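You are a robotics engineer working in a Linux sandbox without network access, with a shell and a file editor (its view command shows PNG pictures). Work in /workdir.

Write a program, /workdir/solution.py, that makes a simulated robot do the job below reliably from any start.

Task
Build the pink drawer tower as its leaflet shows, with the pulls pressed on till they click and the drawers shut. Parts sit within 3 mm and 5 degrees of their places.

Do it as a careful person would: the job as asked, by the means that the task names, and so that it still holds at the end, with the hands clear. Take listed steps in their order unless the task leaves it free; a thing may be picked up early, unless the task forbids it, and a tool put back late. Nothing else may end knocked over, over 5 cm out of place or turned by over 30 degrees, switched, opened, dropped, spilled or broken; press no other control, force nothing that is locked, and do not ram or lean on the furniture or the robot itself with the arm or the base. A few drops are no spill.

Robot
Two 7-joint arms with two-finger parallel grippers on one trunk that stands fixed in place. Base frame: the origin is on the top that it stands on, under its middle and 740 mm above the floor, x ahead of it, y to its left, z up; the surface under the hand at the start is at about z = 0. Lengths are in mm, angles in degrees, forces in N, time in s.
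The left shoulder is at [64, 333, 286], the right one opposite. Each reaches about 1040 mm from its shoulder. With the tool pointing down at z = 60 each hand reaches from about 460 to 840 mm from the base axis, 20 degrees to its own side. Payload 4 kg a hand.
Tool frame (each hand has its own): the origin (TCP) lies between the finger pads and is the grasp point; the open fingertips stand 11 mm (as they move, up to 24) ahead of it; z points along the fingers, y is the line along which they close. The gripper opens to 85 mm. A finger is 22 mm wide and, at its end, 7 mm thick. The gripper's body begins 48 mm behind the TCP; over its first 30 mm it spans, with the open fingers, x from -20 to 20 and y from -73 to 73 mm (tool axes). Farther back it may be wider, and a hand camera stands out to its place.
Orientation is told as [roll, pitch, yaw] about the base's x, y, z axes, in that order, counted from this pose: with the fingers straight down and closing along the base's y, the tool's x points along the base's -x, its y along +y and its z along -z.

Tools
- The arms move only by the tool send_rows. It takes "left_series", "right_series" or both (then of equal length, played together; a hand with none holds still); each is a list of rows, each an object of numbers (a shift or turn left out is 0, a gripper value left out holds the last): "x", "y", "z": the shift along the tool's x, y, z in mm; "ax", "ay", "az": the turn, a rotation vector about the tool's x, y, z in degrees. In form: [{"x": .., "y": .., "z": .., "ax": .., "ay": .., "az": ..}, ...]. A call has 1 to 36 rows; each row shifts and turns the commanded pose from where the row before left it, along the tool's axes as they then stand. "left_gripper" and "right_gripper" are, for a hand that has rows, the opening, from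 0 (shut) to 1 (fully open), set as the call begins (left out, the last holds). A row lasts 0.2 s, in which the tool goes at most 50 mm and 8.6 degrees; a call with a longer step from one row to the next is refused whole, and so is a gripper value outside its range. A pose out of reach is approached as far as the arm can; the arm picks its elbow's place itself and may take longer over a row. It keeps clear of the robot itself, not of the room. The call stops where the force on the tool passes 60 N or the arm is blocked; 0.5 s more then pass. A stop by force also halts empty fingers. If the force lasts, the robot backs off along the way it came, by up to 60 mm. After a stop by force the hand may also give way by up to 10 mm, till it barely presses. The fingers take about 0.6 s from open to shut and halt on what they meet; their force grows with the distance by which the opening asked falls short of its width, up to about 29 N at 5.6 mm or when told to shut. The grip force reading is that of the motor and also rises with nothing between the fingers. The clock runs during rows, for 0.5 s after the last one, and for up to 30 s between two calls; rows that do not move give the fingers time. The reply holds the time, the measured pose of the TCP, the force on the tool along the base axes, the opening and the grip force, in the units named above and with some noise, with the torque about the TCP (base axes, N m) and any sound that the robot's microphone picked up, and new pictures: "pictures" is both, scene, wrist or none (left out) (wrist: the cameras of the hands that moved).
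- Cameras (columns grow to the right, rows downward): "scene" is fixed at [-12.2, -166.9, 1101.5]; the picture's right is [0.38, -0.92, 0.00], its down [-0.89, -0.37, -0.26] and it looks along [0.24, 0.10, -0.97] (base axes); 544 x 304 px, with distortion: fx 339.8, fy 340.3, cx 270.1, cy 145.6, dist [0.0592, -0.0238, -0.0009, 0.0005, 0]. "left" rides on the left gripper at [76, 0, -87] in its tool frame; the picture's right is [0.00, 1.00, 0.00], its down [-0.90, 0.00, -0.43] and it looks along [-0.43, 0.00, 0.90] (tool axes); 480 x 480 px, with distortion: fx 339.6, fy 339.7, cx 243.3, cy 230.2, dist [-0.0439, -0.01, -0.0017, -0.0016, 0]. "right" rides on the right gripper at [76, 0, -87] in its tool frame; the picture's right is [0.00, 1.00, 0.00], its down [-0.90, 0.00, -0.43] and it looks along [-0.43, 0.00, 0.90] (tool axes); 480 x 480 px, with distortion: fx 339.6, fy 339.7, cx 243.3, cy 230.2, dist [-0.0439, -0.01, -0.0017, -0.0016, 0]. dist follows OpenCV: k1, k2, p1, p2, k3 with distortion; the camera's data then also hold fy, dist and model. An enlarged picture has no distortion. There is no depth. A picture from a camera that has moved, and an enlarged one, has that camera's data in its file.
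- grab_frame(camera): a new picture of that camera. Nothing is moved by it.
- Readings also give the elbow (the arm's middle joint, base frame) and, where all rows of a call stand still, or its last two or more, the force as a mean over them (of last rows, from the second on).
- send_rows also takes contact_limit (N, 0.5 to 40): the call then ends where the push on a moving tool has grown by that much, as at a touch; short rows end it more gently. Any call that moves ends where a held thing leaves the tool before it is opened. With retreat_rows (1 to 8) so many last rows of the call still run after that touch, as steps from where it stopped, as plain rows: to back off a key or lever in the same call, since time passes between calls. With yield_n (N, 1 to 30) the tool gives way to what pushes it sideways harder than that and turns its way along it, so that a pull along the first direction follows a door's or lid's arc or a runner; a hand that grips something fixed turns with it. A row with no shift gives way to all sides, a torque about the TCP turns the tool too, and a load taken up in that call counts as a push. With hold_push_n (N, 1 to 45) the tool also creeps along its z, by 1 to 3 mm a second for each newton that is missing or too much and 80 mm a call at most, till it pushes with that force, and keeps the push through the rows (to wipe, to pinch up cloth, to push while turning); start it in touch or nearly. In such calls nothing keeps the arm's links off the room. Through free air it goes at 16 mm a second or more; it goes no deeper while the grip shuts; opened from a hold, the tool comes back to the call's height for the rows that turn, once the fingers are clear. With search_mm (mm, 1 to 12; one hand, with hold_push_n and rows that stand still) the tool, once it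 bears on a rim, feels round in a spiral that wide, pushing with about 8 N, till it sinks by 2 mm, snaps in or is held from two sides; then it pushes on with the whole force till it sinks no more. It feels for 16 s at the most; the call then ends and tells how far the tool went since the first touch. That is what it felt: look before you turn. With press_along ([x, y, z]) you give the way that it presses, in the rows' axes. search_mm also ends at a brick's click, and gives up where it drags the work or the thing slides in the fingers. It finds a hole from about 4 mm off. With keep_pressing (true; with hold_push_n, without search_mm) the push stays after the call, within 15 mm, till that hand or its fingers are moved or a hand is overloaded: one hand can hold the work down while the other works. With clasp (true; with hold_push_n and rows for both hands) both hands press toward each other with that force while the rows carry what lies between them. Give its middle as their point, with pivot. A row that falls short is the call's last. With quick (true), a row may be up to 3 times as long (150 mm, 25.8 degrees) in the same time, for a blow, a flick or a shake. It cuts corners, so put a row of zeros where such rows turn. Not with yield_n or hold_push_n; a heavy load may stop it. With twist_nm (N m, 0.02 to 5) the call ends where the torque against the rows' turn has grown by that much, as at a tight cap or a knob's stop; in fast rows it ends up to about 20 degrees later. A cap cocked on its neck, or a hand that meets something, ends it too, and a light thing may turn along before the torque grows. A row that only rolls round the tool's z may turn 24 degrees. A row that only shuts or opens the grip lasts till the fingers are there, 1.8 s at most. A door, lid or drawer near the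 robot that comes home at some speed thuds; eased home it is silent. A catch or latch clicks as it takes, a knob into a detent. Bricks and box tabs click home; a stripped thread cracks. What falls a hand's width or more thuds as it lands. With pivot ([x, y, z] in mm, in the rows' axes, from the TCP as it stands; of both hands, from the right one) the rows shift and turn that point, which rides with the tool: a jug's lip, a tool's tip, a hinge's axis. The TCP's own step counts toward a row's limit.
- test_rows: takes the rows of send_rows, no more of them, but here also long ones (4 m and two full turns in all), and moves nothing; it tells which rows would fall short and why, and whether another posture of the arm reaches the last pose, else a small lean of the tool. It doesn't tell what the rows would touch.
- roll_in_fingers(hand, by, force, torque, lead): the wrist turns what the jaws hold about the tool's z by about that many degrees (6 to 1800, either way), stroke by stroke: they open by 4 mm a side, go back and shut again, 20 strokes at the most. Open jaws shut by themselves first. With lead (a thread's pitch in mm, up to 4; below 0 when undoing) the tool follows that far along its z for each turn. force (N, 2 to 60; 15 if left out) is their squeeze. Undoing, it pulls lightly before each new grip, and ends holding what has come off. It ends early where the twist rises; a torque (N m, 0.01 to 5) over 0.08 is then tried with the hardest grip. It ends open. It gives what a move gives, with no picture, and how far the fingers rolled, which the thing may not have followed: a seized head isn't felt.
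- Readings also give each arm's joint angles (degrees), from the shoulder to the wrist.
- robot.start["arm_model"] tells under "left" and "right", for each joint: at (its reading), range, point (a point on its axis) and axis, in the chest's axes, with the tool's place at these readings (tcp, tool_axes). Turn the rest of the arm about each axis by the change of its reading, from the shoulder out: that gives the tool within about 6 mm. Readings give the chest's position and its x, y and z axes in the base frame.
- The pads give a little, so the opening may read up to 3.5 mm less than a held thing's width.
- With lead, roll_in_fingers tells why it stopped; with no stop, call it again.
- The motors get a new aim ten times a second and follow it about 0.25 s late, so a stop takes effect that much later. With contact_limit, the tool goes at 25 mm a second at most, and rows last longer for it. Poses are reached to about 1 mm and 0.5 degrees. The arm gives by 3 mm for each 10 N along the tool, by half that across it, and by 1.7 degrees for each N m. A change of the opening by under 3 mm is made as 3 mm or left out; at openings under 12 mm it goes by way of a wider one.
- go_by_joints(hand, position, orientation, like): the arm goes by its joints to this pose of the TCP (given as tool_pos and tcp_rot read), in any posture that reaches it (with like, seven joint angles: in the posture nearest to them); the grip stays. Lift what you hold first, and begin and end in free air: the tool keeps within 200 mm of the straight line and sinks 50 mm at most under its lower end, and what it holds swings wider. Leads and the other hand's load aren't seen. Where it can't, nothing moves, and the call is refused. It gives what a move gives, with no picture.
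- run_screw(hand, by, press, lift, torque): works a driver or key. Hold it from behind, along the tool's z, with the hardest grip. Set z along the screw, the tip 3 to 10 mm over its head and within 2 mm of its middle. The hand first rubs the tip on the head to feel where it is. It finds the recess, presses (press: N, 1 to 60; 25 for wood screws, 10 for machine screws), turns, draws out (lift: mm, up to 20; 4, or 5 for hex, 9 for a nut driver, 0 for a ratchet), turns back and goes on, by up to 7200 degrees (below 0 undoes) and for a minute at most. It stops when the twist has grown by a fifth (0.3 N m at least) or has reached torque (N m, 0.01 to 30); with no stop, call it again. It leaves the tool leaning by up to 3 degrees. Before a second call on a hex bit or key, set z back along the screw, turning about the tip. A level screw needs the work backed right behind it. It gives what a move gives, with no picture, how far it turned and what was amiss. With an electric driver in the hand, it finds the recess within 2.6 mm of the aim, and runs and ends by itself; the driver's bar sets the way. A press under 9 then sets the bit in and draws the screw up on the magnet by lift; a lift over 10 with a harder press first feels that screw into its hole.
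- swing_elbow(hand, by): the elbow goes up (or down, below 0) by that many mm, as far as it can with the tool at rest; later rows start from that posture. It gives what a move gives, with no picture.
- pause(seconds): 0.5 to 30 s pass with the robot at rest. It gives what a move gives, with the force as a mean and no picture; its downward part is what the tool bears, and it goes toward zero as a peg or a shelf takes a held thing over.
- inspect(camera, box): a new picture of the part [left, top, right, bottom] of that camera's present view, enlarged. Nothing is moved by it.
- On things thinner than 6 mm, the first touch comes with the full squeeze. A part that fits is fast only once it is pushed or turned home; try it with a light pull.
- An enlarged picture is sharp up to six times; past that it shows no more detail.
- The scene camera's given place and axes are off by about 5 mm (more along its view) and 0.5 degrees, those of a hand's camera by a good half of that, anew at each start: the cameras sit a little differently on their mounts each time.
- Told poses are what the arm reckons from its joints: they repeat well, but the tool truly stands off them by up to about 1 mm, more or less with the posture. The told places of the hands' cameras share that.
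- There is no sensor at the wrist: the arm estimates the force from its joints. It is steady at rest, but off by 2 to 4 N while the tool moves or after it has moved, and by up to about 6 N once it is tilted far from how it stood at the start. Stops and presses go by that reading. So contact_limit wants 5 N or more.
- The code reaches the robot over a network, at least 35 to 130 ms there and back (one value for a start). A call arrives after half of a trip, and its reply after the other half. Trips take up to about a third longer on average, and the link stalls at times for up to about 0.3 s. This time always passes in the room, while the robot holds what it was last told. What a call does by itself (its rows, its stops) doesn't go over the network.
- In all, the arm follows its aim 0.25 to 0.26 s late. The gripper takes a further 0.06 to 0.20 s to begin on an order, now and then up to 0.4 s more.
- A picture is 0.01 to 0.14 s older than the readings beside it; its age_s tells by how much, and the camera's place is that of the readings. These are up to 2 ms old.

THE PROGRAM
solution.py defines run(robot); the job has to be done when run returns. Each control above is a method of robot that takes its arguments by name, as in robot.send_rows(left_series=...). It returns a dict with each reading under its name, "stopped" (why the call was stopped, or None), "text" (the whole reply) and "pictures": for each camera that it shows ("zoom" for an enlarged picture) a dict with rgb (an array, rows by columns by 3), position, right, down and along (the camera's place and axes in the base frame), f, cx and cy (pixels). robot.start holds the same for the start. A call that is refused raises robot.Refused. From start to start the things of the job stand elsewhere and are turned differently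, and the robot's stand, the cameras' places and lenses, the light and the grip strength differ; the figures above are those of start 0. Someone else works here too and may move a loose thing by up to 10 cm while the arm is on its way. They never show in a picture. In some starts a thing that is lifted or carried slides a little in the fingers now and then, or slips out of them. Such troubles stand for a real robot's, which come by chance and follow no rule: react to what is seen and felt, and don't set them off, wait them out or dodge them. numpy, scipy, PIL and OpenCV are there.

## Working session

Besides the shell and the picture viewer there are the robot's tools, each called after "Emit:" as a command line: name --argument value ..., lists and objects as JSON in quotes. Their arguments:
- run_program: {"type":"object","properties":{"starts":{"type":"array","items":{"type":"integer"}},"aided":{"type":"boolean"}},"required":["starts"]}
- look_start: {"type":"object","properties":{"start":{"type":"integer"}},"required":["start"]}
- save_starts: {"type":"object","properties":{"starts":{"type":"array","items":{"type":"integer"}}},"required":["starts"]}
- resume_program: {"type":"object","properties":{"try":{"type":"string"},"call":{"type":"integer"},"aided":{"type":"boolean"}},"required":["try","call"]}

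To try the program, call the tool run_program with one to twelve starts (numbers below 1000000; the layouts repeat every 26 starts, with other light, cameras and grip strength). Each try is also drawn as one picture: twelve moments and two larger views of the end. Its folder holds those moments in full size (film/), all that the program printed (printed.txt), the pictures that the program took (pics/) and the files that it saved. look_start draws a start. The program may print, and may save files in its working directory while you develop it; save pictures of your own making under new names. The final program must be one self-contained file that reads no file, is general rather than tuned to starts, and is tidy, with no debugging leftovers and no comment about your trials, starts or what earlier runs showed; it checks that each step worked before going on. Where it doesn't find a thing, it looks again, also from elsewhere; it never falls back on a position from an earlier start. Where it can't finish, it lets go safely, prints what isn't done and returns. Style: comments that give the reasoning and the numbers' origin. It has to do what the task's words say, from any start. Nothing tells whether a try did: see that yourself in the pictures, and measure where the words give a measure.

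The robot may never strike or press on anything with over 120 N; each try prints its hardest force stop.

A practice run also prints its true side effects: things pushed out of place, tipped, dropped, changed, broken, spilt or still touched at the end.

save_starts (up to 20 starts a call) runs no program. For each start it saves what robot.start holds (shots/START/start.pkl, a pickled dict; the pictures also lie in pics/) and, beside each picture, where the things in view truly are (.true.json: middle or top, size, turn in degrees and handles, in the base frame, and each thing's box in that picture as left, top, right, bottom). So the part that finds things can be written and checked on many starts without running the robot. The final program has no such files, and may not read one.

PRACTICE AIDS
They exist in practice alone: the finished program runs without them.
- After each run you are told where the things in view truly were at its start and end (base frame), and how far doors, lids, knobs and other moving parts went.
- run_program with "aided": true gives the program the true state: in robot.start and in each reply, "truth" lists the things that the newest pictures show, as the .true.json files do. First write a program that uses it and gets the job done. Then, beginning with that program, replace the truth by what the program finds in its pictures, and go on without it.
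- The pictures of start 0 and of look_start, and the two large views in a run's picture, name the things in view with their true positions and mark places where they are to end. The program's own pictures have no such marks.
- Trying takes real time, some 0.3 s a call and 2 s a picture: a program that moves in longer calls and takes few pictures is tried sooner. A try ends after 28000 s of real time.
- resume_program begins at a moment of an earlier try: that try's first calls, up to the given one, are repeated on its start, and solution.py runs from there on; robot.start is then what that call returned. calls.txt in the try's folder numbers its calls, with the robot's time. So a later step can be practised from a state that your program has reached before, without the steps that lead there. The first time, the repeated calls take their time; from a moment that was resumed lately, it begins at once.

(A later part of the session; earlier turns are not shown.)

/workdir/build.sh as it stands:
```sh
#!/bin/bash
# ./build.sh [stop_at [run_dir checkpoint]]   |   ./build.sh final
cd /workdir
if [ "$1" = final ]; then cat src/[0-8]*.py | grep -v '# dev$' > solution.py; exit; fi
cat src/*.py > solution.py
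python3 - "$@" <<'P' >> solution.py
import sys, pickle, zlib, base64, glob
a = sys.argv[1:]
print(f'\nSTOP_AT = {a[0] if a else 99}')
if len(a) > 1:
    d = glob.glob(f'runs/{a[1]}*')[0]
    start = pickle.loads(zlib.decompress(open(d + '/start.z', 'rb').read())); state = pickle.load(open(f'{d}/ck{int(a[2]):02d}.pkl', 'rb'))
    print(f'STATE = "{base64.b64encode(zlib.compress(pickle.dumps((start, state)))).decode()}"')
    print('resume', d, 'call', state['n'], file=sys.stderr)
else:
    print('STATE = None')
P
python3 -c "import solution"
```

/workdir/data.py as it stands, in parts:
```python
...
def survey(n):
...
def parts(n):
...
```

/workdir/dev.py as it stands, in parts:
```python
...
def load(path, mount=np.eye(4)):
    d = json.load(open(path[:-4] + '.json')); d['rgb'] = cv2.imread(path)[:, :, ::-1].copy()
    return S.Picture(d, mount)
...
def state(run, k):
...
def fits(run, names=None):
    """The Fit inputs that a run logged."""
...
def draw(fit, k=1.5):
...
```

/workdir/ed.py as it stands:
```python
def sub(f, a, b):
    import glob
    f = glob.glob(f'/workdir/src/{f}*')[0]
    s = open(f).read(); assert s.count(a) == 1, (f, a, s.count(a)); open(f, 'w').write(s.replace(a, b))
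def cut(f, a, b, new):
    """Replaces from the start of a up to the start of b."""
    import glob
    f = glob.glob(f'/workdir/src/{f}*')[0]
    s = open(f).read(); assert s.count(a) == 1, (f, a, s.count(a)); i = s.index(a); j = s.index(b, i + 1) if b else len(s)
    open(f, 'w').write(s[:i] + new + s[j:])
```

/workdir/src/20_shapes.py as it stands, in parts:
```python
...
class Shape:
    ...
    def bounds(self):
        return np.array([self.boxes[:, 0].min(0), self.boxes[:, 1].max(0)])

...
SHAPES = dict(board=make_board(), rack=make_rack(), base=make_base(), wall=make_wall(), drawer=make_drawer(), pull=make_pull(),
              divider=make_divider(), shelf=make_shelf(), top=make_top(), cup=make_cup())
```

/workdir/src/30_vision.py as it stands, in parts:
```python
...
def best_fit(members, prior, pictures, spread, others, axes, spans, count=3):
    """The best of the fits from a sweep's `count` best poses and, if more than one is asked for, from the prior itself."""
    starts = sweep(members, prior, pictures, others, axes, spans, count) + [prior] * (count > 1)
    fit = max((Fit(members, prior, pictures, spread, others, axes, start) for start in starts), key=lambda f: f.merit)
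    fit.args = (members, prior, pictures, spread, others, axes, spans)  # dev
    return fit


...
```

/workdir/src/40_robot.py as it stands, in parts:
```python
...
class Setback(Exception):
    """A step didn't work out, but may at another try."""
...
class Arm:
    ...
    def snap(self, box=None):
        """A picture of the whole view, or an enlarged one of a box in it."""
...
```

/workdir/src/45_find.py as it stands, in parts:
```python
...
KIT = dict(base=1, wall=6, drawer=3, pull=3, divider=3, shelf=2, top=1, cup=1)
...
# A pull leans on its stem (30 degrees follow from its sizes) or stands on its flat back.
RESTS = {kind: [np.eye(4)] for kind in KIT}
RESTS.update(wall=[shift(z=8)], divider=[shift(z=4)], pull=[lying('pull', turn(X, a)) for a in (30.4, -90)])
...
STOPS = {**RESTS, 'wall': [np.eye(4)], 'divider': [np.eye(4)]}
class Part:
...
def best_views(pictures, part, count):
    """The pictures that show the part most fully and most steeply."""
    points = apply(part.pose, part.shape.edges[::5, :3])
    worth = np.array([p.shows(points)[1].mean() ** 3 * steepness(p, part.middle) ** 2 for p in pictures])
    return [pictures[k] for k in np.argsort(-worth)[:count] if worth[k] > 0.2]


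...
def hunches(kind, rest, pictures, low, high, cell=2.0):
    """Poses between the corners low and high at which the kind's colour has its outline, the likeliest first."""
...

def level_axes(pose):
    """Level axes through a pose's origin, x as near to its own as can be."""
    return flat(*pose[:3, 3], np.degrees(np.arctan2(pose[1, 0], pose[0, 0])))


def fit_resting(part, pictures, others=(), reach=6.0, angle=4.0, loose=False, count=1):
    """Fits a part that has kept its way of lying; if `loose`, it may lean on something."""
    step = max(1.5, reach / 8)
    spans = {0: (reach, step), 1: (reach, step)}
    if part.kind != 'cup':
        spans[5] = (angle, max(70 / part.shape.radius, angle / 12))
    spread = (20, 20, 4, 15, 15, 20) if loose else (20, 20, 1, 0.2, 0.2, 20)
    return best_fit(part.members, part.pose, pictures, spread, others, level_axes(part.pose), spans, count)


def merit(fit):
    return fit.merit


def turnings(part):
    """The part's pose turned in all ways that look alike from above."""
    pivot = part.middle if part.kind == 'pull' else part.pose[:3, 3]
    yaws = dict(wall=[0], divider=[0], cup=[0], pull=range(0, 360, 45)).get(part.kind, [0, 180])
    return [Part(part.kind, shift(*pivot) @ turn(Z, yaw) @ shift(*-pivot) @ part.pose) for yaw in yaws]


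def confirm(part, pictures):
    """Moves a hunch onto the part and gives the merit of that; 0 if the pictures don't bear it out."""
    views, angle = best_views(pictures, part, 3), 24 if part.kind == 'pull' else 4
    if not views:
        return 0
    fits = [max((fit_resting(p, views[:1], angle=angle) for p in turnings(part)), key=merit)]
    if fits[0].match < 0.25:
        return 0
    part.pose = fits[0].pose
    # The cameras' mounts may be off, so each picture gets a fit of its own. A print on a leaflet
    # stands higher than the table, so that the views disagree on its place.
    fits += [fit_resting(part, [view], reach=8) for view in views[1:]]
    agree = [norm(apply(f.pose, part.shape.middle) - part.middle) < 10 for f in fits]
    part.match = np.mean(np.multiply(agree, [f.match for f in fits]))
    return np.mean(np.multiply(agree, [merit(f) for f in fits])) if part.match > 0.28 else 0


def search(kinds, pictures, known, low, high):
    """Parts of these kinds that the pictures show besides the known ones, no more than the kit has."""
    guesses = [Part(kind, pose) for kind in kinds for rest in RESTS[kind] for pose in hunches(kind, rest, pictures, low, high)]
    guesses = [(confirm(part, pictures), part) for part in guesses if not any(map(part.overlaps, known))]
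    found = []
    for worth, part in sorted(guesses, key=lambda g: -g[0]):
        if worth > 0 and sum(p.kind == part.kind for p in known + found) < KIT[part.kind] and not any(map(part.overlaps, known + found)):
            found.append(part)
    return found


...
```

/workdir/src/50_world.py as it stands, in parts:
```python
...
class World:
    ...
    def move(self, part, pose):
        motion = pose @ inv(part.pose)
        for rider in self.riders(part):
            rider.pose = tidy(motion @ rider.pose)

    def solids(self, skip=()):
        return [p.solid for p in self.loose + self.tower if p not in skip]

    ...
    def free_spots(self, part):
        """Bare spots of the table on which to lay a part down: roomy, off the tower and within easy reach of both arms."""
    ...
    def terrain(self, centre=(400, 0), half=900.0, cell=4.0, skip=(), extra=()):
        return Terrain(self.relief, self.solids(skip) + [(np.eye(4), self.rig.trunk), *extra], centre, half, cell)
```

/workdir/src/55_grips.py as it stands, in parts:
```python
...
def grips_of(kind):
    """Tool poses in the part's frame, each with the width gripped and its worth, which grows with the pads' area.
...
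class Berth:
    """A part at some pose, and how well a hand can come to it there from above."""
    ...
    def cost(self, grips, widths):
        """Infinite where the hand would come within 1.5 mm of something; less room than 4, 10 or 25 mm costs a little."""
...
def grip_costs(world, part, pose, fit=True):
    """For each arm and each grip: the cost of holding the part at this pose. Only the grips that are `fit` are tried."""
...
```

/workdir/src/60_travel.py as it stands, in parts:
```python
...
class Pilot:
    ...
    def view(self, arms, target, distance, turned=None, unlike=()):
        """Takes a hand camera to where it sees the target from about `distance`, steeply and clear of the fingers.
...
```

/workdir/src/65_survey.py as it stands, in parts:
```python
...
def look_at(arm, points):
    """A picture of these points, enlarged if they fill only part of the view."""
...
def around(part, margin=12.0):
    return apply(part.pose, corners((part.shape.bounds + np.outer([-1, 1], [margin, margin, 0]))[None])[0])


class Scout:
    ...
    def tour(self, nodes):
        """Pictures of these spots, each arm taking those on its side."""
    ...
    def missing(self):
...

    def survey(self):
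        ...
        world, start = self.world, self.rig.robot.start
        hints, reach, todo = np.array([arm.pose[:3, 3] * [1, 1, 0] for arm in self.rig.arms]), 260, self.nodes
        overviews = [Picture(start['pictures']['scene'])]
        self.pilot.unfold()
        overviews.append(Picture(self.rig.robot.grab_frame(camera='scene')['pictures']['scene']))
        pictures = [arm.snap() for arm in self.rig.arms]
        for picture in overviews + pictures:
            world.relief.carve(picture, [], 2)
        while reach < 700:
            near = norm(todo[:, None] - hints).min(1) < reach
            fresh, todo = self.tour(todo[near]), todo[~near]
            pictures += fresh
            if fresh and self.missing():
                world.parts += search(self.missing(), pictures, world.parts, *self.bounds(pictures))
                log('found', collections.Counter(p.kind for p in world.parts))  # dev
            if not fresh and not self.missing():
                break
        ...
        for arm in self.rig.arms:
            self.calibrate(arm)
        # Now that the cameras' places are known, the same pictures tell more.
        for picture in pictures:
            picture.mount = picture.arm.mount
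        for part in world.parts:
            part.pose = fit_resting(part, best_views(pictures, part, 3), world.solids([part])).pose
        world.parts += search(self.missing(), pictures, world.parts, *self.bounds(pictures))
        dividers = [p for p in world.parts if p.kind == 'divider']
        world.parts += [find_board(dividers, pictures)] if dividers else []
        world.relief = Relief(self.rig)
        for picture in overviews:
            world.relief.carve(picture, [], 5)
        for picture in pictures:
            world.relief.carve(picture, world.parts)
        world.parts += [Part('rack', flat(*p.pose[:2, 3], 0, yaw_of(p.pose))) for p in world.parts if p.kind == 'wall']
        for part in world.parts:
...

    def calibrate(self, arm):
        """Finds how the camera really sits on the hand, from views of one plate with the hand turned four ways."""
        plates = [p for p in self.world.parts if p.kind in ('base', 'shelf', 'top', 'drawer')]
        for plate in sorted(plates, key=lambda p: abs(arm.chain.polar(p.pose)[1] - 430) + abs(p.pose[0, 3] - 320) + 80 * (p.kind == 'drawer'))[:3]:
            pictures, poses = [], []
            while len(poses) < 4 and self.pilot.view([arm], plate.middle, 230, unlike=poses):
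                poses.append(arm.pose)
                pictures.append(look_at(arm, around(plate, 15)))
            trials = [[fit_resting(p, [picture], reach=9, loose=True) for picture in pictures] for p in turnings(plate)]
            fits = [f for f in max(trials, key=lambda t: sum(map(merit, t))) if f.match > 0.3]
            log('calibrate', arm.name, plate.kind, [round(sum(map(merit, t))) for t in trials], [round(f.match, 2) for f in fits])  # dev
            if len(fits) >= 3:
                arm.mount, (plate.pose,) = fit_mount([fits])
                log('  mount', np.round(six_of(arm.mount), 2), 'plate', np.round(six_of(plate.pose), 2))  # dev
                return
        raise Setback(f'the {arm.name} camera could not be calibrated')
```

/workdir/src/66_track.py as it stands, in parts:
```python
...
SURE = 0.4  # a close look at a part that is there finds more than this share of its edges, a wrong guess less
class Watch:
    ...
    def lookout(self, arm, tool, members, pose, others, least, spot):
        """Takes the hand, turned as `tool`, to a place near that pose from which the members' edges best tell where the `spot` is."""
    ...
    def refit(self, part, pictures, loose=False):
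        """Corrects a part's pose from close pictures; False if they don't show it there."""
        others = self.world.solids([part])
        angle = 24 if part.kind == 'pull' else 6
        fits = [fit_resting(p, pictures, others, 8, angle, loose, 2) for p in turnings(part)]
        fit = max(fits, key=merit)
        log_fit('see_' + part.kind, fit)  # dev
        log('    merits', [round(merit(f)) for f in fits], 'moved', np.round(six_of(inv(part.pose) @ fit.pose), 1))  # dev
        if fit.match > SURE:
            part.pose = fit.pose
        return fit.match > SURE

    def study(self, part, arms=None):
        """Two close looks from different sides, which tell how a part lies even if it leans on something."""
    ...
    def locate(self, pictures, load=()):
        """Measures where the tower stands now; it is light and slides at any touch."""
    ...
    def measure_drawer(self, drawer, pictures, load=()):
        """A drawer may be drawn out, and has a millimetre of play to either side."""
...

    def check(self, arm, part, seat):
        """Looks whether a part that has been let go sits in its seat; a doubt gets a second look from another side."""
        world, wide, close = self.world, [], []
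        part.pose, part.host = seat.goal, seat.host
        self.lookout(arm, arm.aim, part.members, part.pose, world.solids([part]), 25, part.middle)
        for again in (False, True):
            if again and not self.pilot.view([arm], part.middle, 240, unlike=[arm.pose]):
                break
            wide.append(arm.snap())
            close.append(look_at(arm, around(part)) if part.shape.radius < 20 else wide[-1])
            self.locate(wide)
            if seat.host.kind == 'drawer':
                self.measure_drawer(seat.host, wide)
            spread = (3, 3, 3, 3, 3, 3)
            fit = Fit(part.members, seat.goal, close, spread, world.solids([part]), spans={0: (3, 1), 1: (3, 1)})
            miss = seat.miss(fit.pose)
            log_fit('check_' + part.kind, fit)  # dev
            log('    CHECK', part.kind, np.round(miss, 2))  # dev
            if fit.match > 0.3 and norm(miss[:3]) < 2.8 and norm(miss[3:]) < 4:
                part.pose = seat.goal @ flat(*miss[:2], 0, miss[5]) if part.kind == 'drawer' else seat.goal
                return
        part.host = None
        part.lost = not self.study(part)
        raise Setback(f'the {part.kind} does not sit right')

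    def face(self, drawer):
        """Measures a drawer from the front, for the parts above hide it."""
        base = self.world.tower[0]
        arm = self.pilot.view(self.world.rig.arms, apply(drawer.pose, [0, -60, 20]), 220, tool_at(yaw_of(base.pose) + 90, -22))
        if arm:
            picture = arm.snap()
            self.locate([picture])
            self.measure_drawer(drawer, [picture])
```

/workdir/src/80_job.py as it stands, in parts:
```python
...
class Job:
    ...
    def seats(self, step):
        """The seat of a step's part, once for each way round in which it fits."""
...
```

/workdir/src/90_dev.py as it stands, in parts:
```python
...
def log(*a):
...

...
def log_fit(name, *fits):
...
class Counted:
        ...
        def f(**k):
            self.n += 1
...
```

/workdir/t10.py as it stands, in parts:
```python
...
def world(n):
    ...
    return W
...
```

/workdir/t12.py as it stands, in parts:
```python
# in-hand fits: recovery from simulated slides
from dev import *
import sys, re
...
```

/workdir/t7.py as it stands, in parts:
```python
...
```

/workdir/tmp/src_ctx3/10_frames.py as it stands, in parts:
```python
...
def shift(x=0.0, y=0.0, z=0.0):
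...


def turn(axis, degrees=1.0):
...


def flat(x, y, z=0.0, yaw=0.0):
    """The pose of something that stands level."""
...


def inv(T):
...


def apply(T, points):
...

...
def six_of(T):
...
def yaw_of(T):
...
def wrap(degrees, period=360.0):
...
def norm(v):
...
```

View /workdir/tmp/m.png

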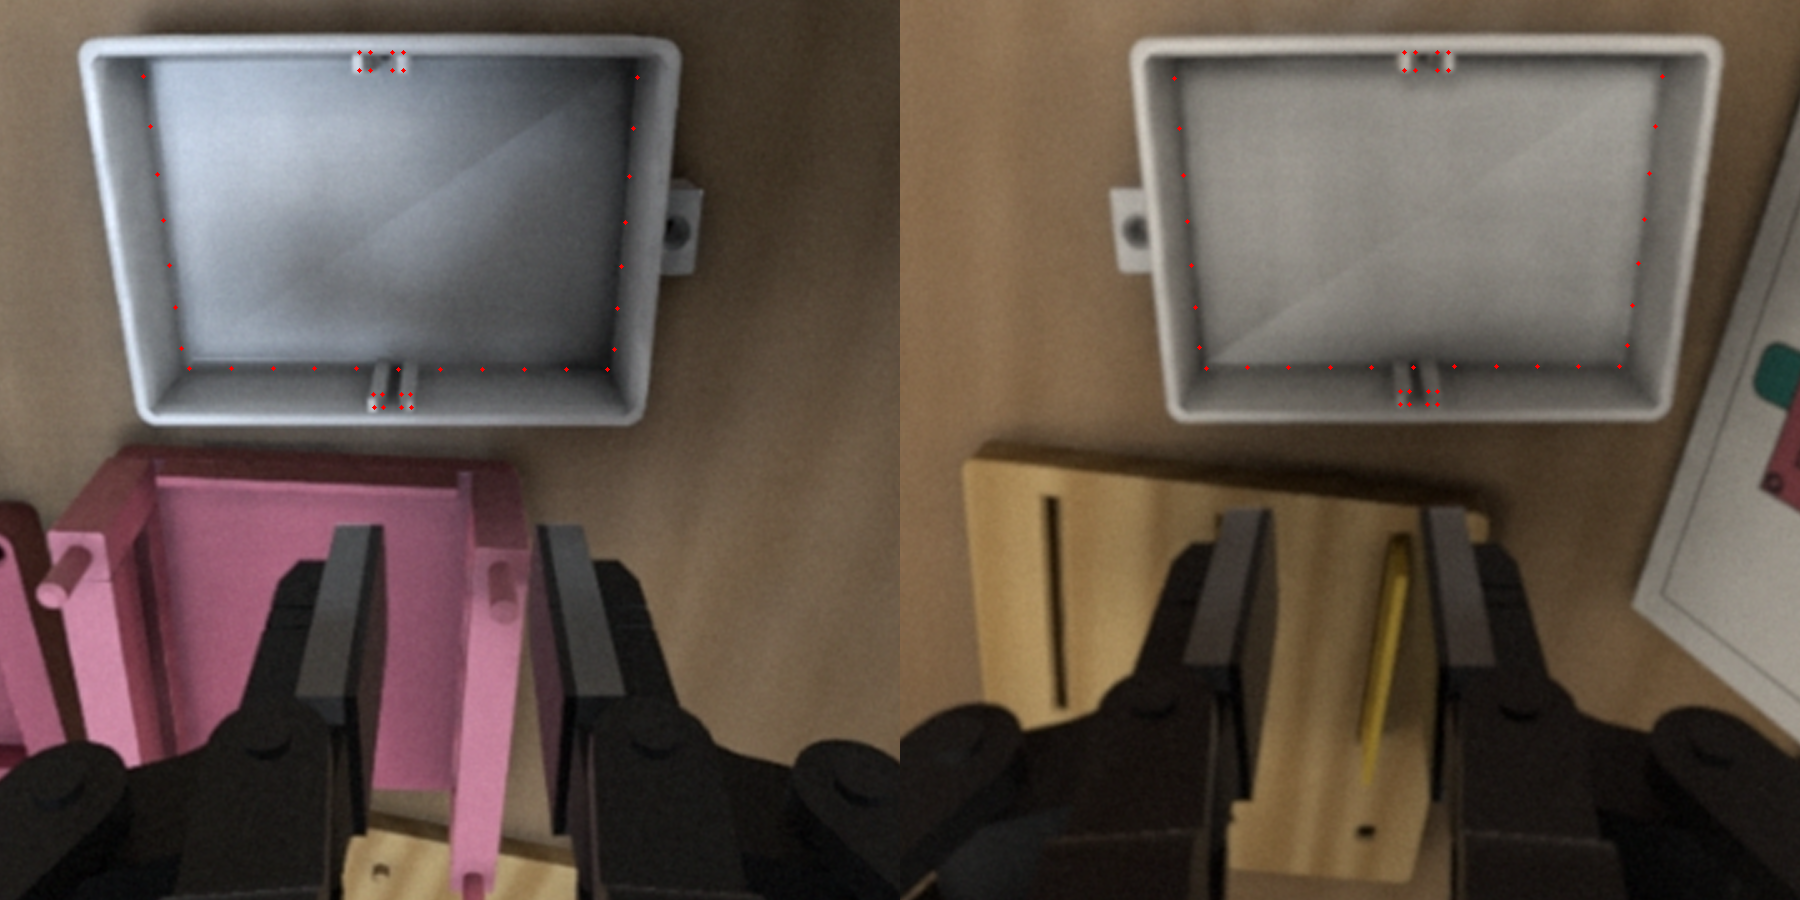

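```bash
cd /workdir; python3 - <<'E'
from ed import *
cut('66', "    def check(self, arm, part, seat):", "    def face(self, drawer):", '''    def sits(self, arm, part, seat):
        """Whether a picture shows the part in its seat. A plate hides the walls that it would be measured against,
        but its pegs leave it no play: if it lies level and low enough, it tells where the tower is."""
        plate, wide = part.kind in ('shelf', 'top'), [arm.snap()]
        if not plate:
            self.locate(wide)
        if seat.host.kind == 'drawer':
            self.measure_drawer(seat.host, wide)
        close = [look_at(arm, around(part))] if part.shape.radius < 20 else wide
        reach = 8 if plate else 3
        fit = best_fit(part.members, seat.goal, close, (reach, reach, 2, 2, 2, 3), self.world.solids([part]), seat.goal,
                       {0: (reach, 1), 1: (reach, 1)}, 2)
        miss = seat.miss(fit.pose)
        log_fit('check_' + part.kind, fit)  # dev
        log('    CHECK', part.kind, np.round(miss, 2))  # dev
        if fit.match < 0.3 or norm(miss[:3] * [3 / reach, 3 / reach, 1]) > 2.8 or norm(miss[3:]) > 4:
            return False
        shifted = seat.goal @ flat(*miss[:2], 0, miss[5])
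        if plate:
            self.world.move(seat.host, shifted @ inv(seat.place))
        part.pose = shifted if part.kind == 'drawer' else seat.goal
        return True

    def check(self, arm, part, seat):
        """Looks whether a part that has been let go sits in its seat; a doubt gets more looks from other sides."""
        part.pose, part.host, poses = seat.goal, seat.host, []
        with contextlib.suppress(Setback):
            self.lookout(arm, arm.aim, part.members, part.pose, self.world.solids([part]), 25, part.middle)
        while arm and len(poses) < 3:
            with contextlib.suppress(Setback):
                if self.sits(arm, part, seat):
                    return
            poses.append(arm.pose)
            arm = len(poses) < 3 and self.pilot.view(self.world.rig.arms, part.middle, 220, unlike=poses)
        part.host = None
        part.lost = not self.study(part)
        raise Setback(f'the {part.kind} does not sit right')

''')
E
./build.sh; cat > t15.py <<'E'
from dev import *
job = state(sys.argv[1] if 0 else '020_start27', 12); w = job.world
import pickle
st = pickle.load(open(glob.glob('runs/020_start27*')[0]+'/ck12.pkl','rb'))
for p, h in zip(w.parts, st['hosts']): p.host = None if h is None else w.parts[h]
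part = [p for p in w.loose if p.kind=='shelf'][0]; print(S.six_of(part.pose), S.six_of(w.tower[0].pose))
seat = job.seats(11)[0]
grips, widths, worths = S.grips_of('shelf')
for name, pose in (('here', part.pose), ('seat', seat.goal)):
    c = S.grip_costs(w, part, pose); print(name, np.isfinite(c).sum(1), c.min(1), np.isfinite(S.Berth(w, part, pose).cost(grips, widths)).sum())
import itertools
print(list(itertools.islice(w.free_spots(part), 4)))
h = w.terrain((400, 0), 700, 2.0).heights
v = np.interp(h, [0, 12, 50, 100, 300, 2000], [0, 50, 110, 160, 225, 255]).astype(np.uint8)
cv2.imwrite('tmp/m.png', cv2.resize(cv2.applyColorMap(np.ascontiguousarray(v.T[::-1, ::-1]), cv2.COLORMAP_TURBO)[140:590], None, fx=1.5, fy=1.5))
E
sed -i 's/^from dev import \*/from dev import *\nimport sys/' t15.py; python3 t15.py
```

```text
[478.68 279.14  -5.64  -0.08  -0.06 -93.22] [218.44 -61.8    0.44   0.05  -0.02 141.52]
here [0 0] [inf inf] 0
seat [788 654] [0.02 0.  ] 818
[array([420., 148.]), array([476., 256.]), array([580., 316.]), array([ 368., -200.])]
```

View /workdir/tmp/m.png

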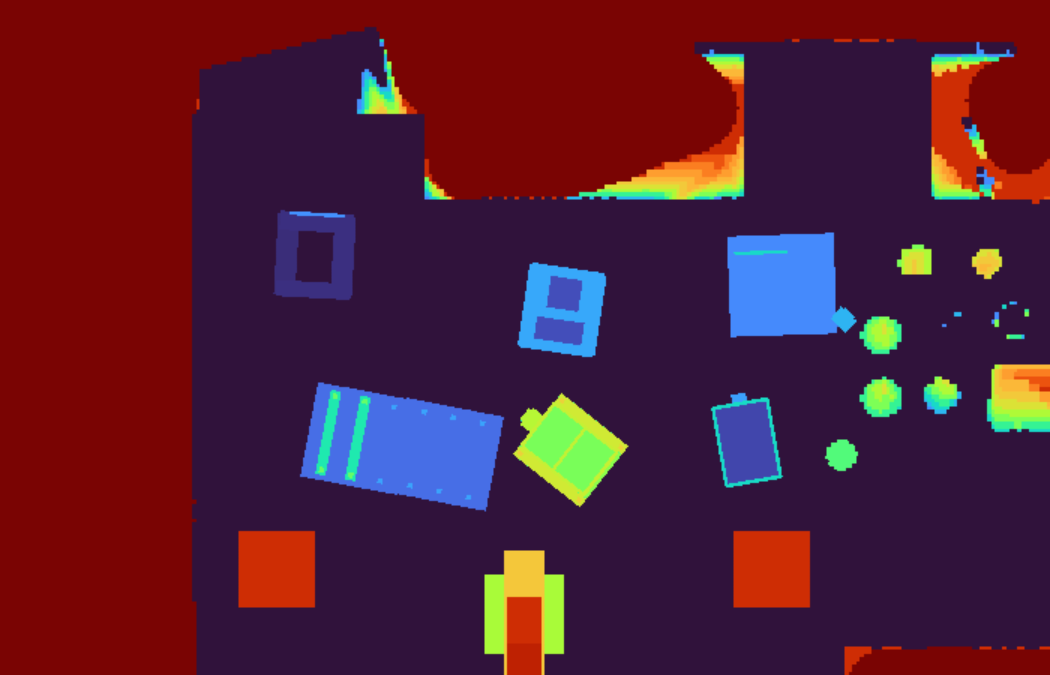

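```bash
cd /workdir; python3 - <<'E'
from ed import *
cut('45', "def fit_resting(", "def merit(fit)", '''def settled(part):
    """The pose of the part in the way of resting that is nearest to its own, unless it leans on something."""
    pose, middle = part.pose, part.shape.middle
    for rest in sorted(RESTS[part.kind] + STOPS[part.kind], key=lambda r: abs(apply(r, middle)[2] - part.middle[2])):
        if rest[2, :3] @ pose[2, :3] > np.cos(np.radians(6)) and abs(apply(rest, middle)[2] - part.middle[2]) < 4:
            level = turn(Z, yaw_of(pose @ inv(rest))) @ rest
            return shift(*(part.middle - apply(level, middle))[:2]) @ level
    return pose


def fit_resting(part, pictures, others=(), reach=6.0, angle=4.0, play=(0.05, 0.05), count=1):
    """Fits a part that has kept its way of lying, but for the `play` in its height and its tilt."""
    step, prior = max(1.5, reach / 8), settled(part)
    spans = {0: (reach, step), 1: (reach, step)}
    if part.kind != 'cup':
        spans[5] = (angle, max(70 / part.shape.radius, angle / 12))
    axes = shift(*apply(prior, part.shape.middle))
    return best_fit(part.members, prior, pictures, (20, 20, play[0], play[1], play[1], 20), others, axes, spans, count)


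''')
cut('45', "def level_axes(pose):", "def settled(part)", "")
sub('45', "RESTS = {kind: [np.eye(4)] for kind in KIT}", "RESTS = {kind: [np.eye(4)] for kind in SHAPES}")
sub('65', "reach=9, loose=True)", "reach=9, play=(4, 2))")
sub('66', "fit_resting(p, pictures, others, 8, angle, loose, 2)", "fit_resting(p, pictures, others, 8, angle, (4, 15) if loose else (0.6, 0.2), 2)")
sub('66', "            part.pose = fit.pose\n        return fit.match > SURE", "            part.pose = fit.pose\n            part.pose = settled(part) if loose else part.pose\n        return fit.match > SURE")
E
./build.sh; (python3 t7.py 0 1 2 3 4 5 6 7 8 9 10 11 12 > tmp/a.txt &  python3 t7.py 13 14 16 17 19 20 21 22 23 24 > tmp/b.txt; wait); cat tmp/a.txt tmp/b.txt | sed "s/'//g; s/, /,/g; s/0\././g"
```

```text
0 22s 20 [] {base: [.72],wall: [.68,.67,.67,.61,.66,.61],drawer: [.67,.6,.62],pull: [.66,.65,.61],divider: [.79,.78,.69],shelf: [.69,.68],top: [.71],cup: [.52]}
1 25s 20 [divider yaw -4] {base: [.68],wall: [.63,.62,.58,.61,.61,.55],drawer: [.59,.6,.56],pull: [.68,.58,.56],divider: [.75,.73,.44],shelf: [.65,.66],top: [.64],cup: [.43]}
2 21s 20 [] {base: [.69],wall: [.74,.74,.7,.7,.73,.59],drawer: [.66,.61,.58],pull: [.64,.63,.5],divider: [.75,.68,.45],shelf: [.75,.74],top: [.69],cup: [.51]}
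3 22s 18 [MISS divider,MISS divider] {base: [.69],wall: [.66,.66,.66,.65,.66,.55],drawer: [.61,.45,.47],pull: [.5,.52,.53],divider: [.52],shelf: [.68,.66],top: [.73],cup: [.41]}
4 23s 20 [] {base: [.71],wall: [.74,.77,.77,.71,.72,.7],drawer: [.73,.73,.66],pull: [.73,.69,.7],divider: [.53,.52,.46],shelf: [.71,.74],top: [.73],cup: [.55]}
5 26s 20 [] {base: [.77],wall: [.75,.76,.76,.75,.74,.76],drawer: [.65,.66,.65],pull: [.75,.71,.71],divider: [.8,.79,.69],shelf: [.73,.72],top: [.67],cup: [.58]}
6 29s 20 [top yaw 90] {base: [.71],wall: [.62,.63,.64,.62,.63,.53],drawer: [.63,.65,.58],pull: [.66,.67,.58],divider: [.74,.67,.65],shelf: [.66,.64],top: [.34],cup: [.5]}
7 27s 20 [] {base: [.74],wall: [.79,.74,.73,.69,.67,.65],drawer: [.72,.64,.58],pull: [.72,.71,.69],divider: [.81,.78,.69],shelf: [.73,.73],top: [.69],cup: [.65]}
8 26s 20 [MISS drawer] {base: [.76],wall: [.78,.78,.75,.72,.72,.65],drawer: [.71,.69,.3],pull: [.65,.69,.68],divider: [.79,.73,.47],shelf: [.7,.7],top: [.71],cup: [.53]}
9 22s 20 [] {base: [.71],wall: [.75,.75,.73,.68,.71,.65],drawer: [.65,.67,.64],pull: [.69,.63,.63],divider: [.79,.77,.71],shelf: [.68,.46],top: [.67],cup: [.61]}
10 22s 20 [] {base: [.67],wall: [.74,.76,.73,.7,.72,.71],drawer: [.51,.49,.35],pull: [.66,.66,.43],divider: [.8,.76,.52],shelf: [.74,.74],top: [.72],cup: [.48]}
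11 33s 20 [divider yaw -3] {base: [.68],wall: [.71,.72,.72,.68,.66,.66],drawer: [.64,.62,.52],pull: [.67,.69,.66],divider: [.78,.68,.65],shelf: [.69,.7],top: [.65],cup: [.44]}
12 36s 20 [] {base: [.72],wall: [.69,.68,.66,.65,.68,.59],drawer: [.68,.63,.61],pull: [.68,.66,.64],divider: [.75,.73,.44],shelf: [.71,.69],top: [.66],cup: [.45]}
13 23s 20 [drawer yaw -180,divider yaw -3] {base: [.62],wall: [.68,.74,.72,.7,.64,.57],drawer: [.67,.56,.47],pull: [.67,.68,.66],divider: [.77,.73,.52],shelf: [.73,.7],top: [.75],cup: [.51]}
14 21s 19 [MISS shelf] {base: [.68],wall: [.63,.64,.62,.59,.56,.43],drawer: [.63,.63,.56],pull: [.73,.71,.71],divider: [.79,.73,.7],shelf: [.4],top: [.58],cup: [.46]}
16 19s 20 [divider yaw -3] {base: [.74],wall: [.76,.73,.68,.74,.67,.68],drawer: [.69,.65,.57],pull: [.66,.64,.61],divider: [.76,.77,.61],shelf: [.72,.7],top: [.69],cup: [.52]}
17 19s 20 [] {base: [.47],wall: [.71,.72,.68,.64,.46,.41],drawer: [.63,.66,.53],pull: [.68,.66,.65],divider: [.77,.71,.71],shelf: [.68,.67],top: [.66],cup: [.53]}
19 23s 20 [] {base: [.74],wall: [.72,.71,.68,.65,.66,.64],drawer: [.67,.65,.64],pull: [.69,.63,.62],divider: [.78,.69,.7],shelf: [.67,.67],top: [.7],cup: [.56]}
20 19s 18 [MISS drawer] {base: [.65],wall: [.71,.7,.66,.66,.64,.57],drawer: [.76,.53],pull: [.77,.54,.44],divider: [.81,.72,.64],shelf: [.63,.6],top: [.56],cup: []}
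21 27s 20 [top yaw -90] {base: [.77],wall: [.77,.73,.75,.73,.52,.41],drawer: [.72,.7,.7],pull: [.76,.68,.67],divider: [.79,.75,.74],shelf: [.48,.47],top: [.33],cup: [.47]}
22 27s 20 [] {base: [.71],wall: [.63,.7,.68,.65,.62,.6],drawer: [.66,.6,.55],pull: [.66,.66,.43],divider: [.51,.49,.42],shelf: [.72,.7],top: [.71],cup: [.56]}
23 25s 20 [] {base: [.66],wall: [.7,.72,.7,.69,.63,.66],drawer: [.61,.59,.44],pull: [.67,.64,.69],divider: [.73,.51,.44],shelf: [.74,.7],top: [.67],cup: [.47]}
24 27s 20 [] {base: [.68],wall: [.71,.74,.72,.7,.69,.6],drawer: [.68,.67,.66],pull: [.74,.64,.58],divider: [.8,.77,.76],shelf: [.68,.69],top: [.72],cup: [.62]}
```

```bash
cd /workdir; cat > t16.py <<'E'
from dev import *
import data, sys
ims=[]
for spec in sys.argv[1:]:
    n, kind = spec.split(':'); n=int(n)
    wide, zoom = data.survey(n); P = [T for k,T in data.parts(n) if k==kind]
    hs = S.hunches(kind, S.RESTS[kind][0], wide, np.array([0, -650.]), np.array([800, 750.]))
    for T in P:
        near = [h for h in hs if S.norm(h[:2,3]-T[:2,3])<30]
        print(spec, 'true', S.six_of(T)[[0,1,5]], 'hunch', [(np.round(h[:2,3]-T[:2,3]), round(S.wrap(S.yaw_of(h)-S.yaw_of(T),180))) for h in near], end=' ')
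        part = S.Part(kind, T); views = S.best_views(wide, part, 3)
        fs = [S.fit_resting(part, [v], reach=8) for v in views]
        print([(round(f.match,2), np.round(f.pose[:2,3]-T[:2,3]).tolist()) for f in fs])
        if not near or abs(S.wrap(S.yaw_of(near[0])-S.yaw_of(T),180))>5:
            ims += [cv2.resize(draw(f)[0], (480,480)) for f in fs[:1]]
while len(ims)%3: ims.append(0*ims[0])
cv2.imwrite('tmp/m.png', np.vstack([np.hstack(ims[i:i+3]) for i in range(0,len(ims),3)]))
E
python3 t16.py 6:top 21:top 21:shelf 14:shelf 20:drawer 8:drawer 13:drawer 3:divider | sed 's/np.float64//g; s/array//g'
```

```text
6:top true [466. -76. 100.] hunch [(([8., 2.]), -88)] [((0.65), [-1.0, 4.0]), ((0.63), [-0.0, -0.0]), ((0.55), [-1.0, -5.0])]
21:top true [435. -77.   4.] hunch [(([ 1., -9.]), -88)] [((0.75), [2.0, -1.0]), ((0.7), [4.0, 4.0]), ((0.68), [-2.0, -5.0])]
21:shelf true [455.  58. -98.] hunch [(([3., 2.]), 2)] [((0.75), [5.0, 4.0]), ((0.73), [-1.0, -5.0]), ((0.69), [1.0, 2.0])]
21:shelf true [496. 310. 138.] hunch [(([4., 4.]), 0)] [((0.73), [5.0, 4.0]), ((0.72), [-2.0, -5.0]), ((0.67), [5.0, 5.0])]
14:shelf true [444. 114. 158.] hunch [(([-2.,  2.]), -2)] [((0.58), [-5.0, 3.0]), ((0.6), [4.0, -2.0]), ((0.62), [-5.0, 1.0])]
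14:shelf true [458. 309.  50.] hunch [(([-4.,  3.]), -2)] [((0.59), [-5.0, 2.0]), ((0.59), [6.0, -0.0]), ((0.55), [6.0, 1.0])]
20:drawer true [ 299.47 -177.57  -96.  ] hunch [(([-3., -0.]), 0)] [((0.64), [-1.0, -0.0]), ((0.42), [-3.0, -4.0])]
20:drawer true [ 187.5 -298.9  -89. ] hunch [] []
20:drawer true [ 428.05 -202.6   -11.  ] hunch [(([-4., -1.]), -1)] [((0.76), [-4.0, -2.0]), ((0.76), [-4.0, -2.0]), ((0.76), [-5.0, -2.0])]
8:drawer true [ 286.49 -189.62  -86.  ] hunch [(([-0.,  4.]), 2)] [((0.73), [1.0, 4.0]), ((0.7), [1.0, 4.0]), ((0.69), [1.0, 5.0])]
8:drawer true [  87.06 -202.1  -158.  ] hunch [(([ 15., -10.]), -88)] [((0.69), [1.0, 5.0]), ((0.69), [1.0, 5.0])]
8:drawer true [ 451.45 -169.23  -82.  ] hunch [(([-1.,  3.]), -2)] [((0.72), [-0.0, -4.0]), ((0.65), [-1.0, -4.0]), ((0.69), [1.0, 4.0])]
13:drawer true [ 128.36  -82.24 -103.  ] hunch [(([8., 0.]), 1)] [((0.62), [1.0, 2.0]), ((0.47), [0.0, 3.0]), ((0.59), [5.0, 0.0])]
13:drawer true [ 164.49 -217.29  -93.  ] hunch [(([2., 3.]), 3)] [((0.53), [-1.0, 3.0]), ((0.37), [1.0, 1.0]), ((0.47), [5.0, 2.0])]
13:drawer true [ 473.47 -189.57  -96.  ] hunch [(([-1.,  2.]), 0)] [((0.77), [-0.0, 0.0]), ((0.61), [-2.0, 3.0]), ((0.61), [1.0, 2.0])]
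3:divider true [ 373. -329.  -87.] hunch [(([3., 1.]), 3)] [((0.79), [5.0, 3.0]), ((0.77), [4.0, 3.0]), ((0.7), [-6.0, -3.0])]
3:divider true [ 417. -327.  -87.] hunch [(([-1.,  1.]), -3)] [((0.77), [-5.0, -3.0]), ((0.8), [5.0, 4.0]), ((0.79), [4.0, 4.0])]
3:divider true [ 461. -324.  -87.] hunch [(([-3.,  6.]), -3)] [((0.58), [-3.0, -4.0]), ((0.73), [5.0, 4.0]), ((0.77), [5.0, 3.0])]
```

View /workdir/tmp/m.png

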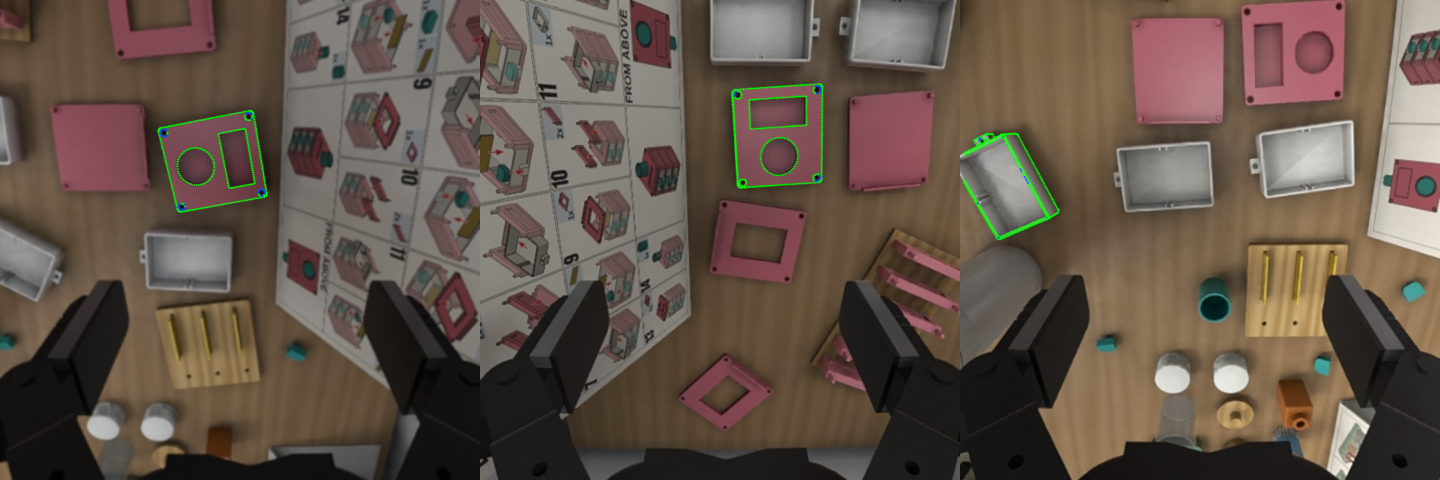

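```bash
cd /workdir; python3 - <<'E'
from ed import *
sub('45', "pull=range(0, 360, 45)).get(part.kind, [0, 180])", "pull=range(0, 360, 45)).get(part.kind, range(0, 360, 90))")
sub('45', "fit_resting(p, views[:1], angle=angle) for p", "fit_resting(p, views[:1], reach=6 + part.shape.radius / 8, angle=angle) for p")
sub('45', "    if fits[0].match < 0.25:", "    if fits[0].match < 0.33:")
sub('45', "fits += [fit_resting(part, [view], reach=8) for view in views[1:]]\n    agree = [norm(apply(f.pose, part.shape.middle) - part.middle) < 10 for f in fits]",
          "fits += [fit_resting(part, [view], reach=doubt) for view in views[1:]]\n    agree = [norm(apply(f.pose, part.shape.middle) - part.middle) < doubt + 2 for f in fits]")
sub('45', "def confirm(part, pictures):", "def confirm(part, pictures, doubt):")
sub('45', "if part.match > 0.28 else 0", "if part.match > 0.3 else 0")
sub('45', "def search(kinds, pictures, known, low, high):", "def search(kinds, pictures, known, low, high, doubt=6.0):")
sub('45', "confirm(part, pictures), part)", "confirm(part, pictures, doubt), part)")
cut('65', "        while reach < 700:", "        dividers = [p for p", '''        calibrated = False
        while reach < 700:
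            near = norm(todo[:, None] - hints).min(1) < reach
            fresh, todo = self.tour(todo[near]), todo[~near]
            pictures += fresh
            if fresh and not calibrated:
                calibrated = self.calibrate_both(pictures)
            if fresh and calibrated:
                # A part that was first seen at the edge of a picture is measured again from the better views.
                world.parts = [p for p in world.parts if confirm(p, pictures, 6.0) and p.match > 0.5]
                world.parts += search(self.missing(), pictures, world.parts, *self.bounds(pictures))
                log('found', collections.Counter(p.kind for p in world.parts))  # dev
            if not fresh and not self.missing():
                break
            hints = np.array([p.middle * [1, 1, 0] for p in world.parts] or hints)
            reach = 150 if fresh else reach + self.PITCH
        for part in world.parts:
            part.pose = fit_resting(part, best_views(pictures, part, 3), world.solids([part])).pose
''')
cut('65', "    def calibrate(self, arm):", "        for plate in sorted(", '''    def calibrate_both(self, pictures):
        """Calibrates the hands' cameras on the plates that the pictures show; till then two views may differ by 12 mm."""
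        plates = search(['base', 'shelf', 'top'], pictures, [], *self.bounds(pictures), doubt=14.0)
        if not (plates and all(self.calibrate(arm, plates) for arm in self.rig.arms)):
            return False
        for picture in pictures:
            picture.mount = picture.arm.mount
        return True

    def calibrate(self, arm, plates):
        """Finds how the camera really sits on the hand, from views of one plate with the hand turned four ways."""
''')
sub('65', " + abs(p.pose[0, 3] - 320) + 80 * (p.kind == 'drawer'))[:3]:", " + abs(p.pose[0, 3] - 320))[:3]:")
sub('65', "                return\n        raise Setback(f'the {arm.name} camera could not be calibrated')", "                return True\n        return False")
sub('65', "if f.match > 0.3]", "if f.match > 0.45]")
E
grep -n "carve\|clear_under" src/*.py; sed -n '/def survey/,/def bounds/p' src/65*
```

```text
src/50_world.py:26:    def carve(self, picture, parts, doubt=1):
src/50_world.py:67:    def clear_under(self, part):
src/65_survey.py:42:                        self.world.relief.carve(pictures[-1], self.world.parts)
src/65_survey.py:57:            world.relief.carve(picture, [], 2)
src/65_survey.py:80:            world.relief.carve(picture, [], 5)
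src/65_survey.py:82:            world.relief.carve(picture, world.parts)
src/65_survey.py:85:            world.relief.clear_under(part)
    def survey(self):
        """Looks round the hands' first places, then round each part found, and farther out while any is missing."""
        world, start = self.world, self.rig.robot.start
        hints, reach, todo = np.array([arm.pose[:3, 3] * [1, 1, 0] for arm in self.rig.arms]), 260, self.nodes
        overviews = [Picture(start['pictures']['scene'])]
        self.pilot.unfold()
        overviews.append(Picture(self.rig.robot.grab_frame(camera='scene')['pictures']['scene']))
        pictures = [arm.snap() for arm in self.rig.arms]
        for picture in overviews + pictures:
            world.relief.carve(picture, [], 2)
        calibrated = False
        while reach < 700:
            near = norm(todo[:, None] - hints).min(1) < reach
            fresh, todo = self.tour(todo[near]), todo[~near]
            pictures += fresh
            if fresh and not calibrated:
                calibrated = self.calibrate_both(pictures)
            if fresh and calibrated:
                # A part that was first seen at the edge of a picture is measured again from the better views.
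                world.parts = [p for p in world.parts if confirm(p, pictures, 6.0) and p.match > 0.5]
                world.parts += search(self.missing(), pictures, world.parts, *self.bounds(pictures))
                log('found', collections.Counter(p.kind for p in world.parts))  # dev
            if not fresh and not self.missing():
                break
            hints = np.array([p.middle * [1, 1, 0] for p in world.parts] or hints)
            reach = 150 if fresh else reach + self.PITCH
        for part in world.parts:
            part.pose = fit_resting(part, best_views(pictures, part, 3), world.solids([part])).pose
        dividers = [p for p in world.parts if p.kind == 'divider']
        world.parts += [find_board(dividers, pictures)] if dividers else []
        world.relief = Relief(self.rig)
        for picture in overviews:
            world.relief.carve(picture, [], 5)
        for picture in pictures:
            world.relief.carve(picture, world.parts)
        world.parts += [Part('rack', flat(*p.pose[:2, 3], 0, yaw_of(p.pose))) for p in world.parts if p.kind == 'wall']
        for part in world.parts:
            world.relief.clear_under(part)
        log_world(world)  # dev

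    @staticmethod
    def bounds(pictures):
```

```bash
cd /workdir; ./build.sh
```

```text
(no output)
```

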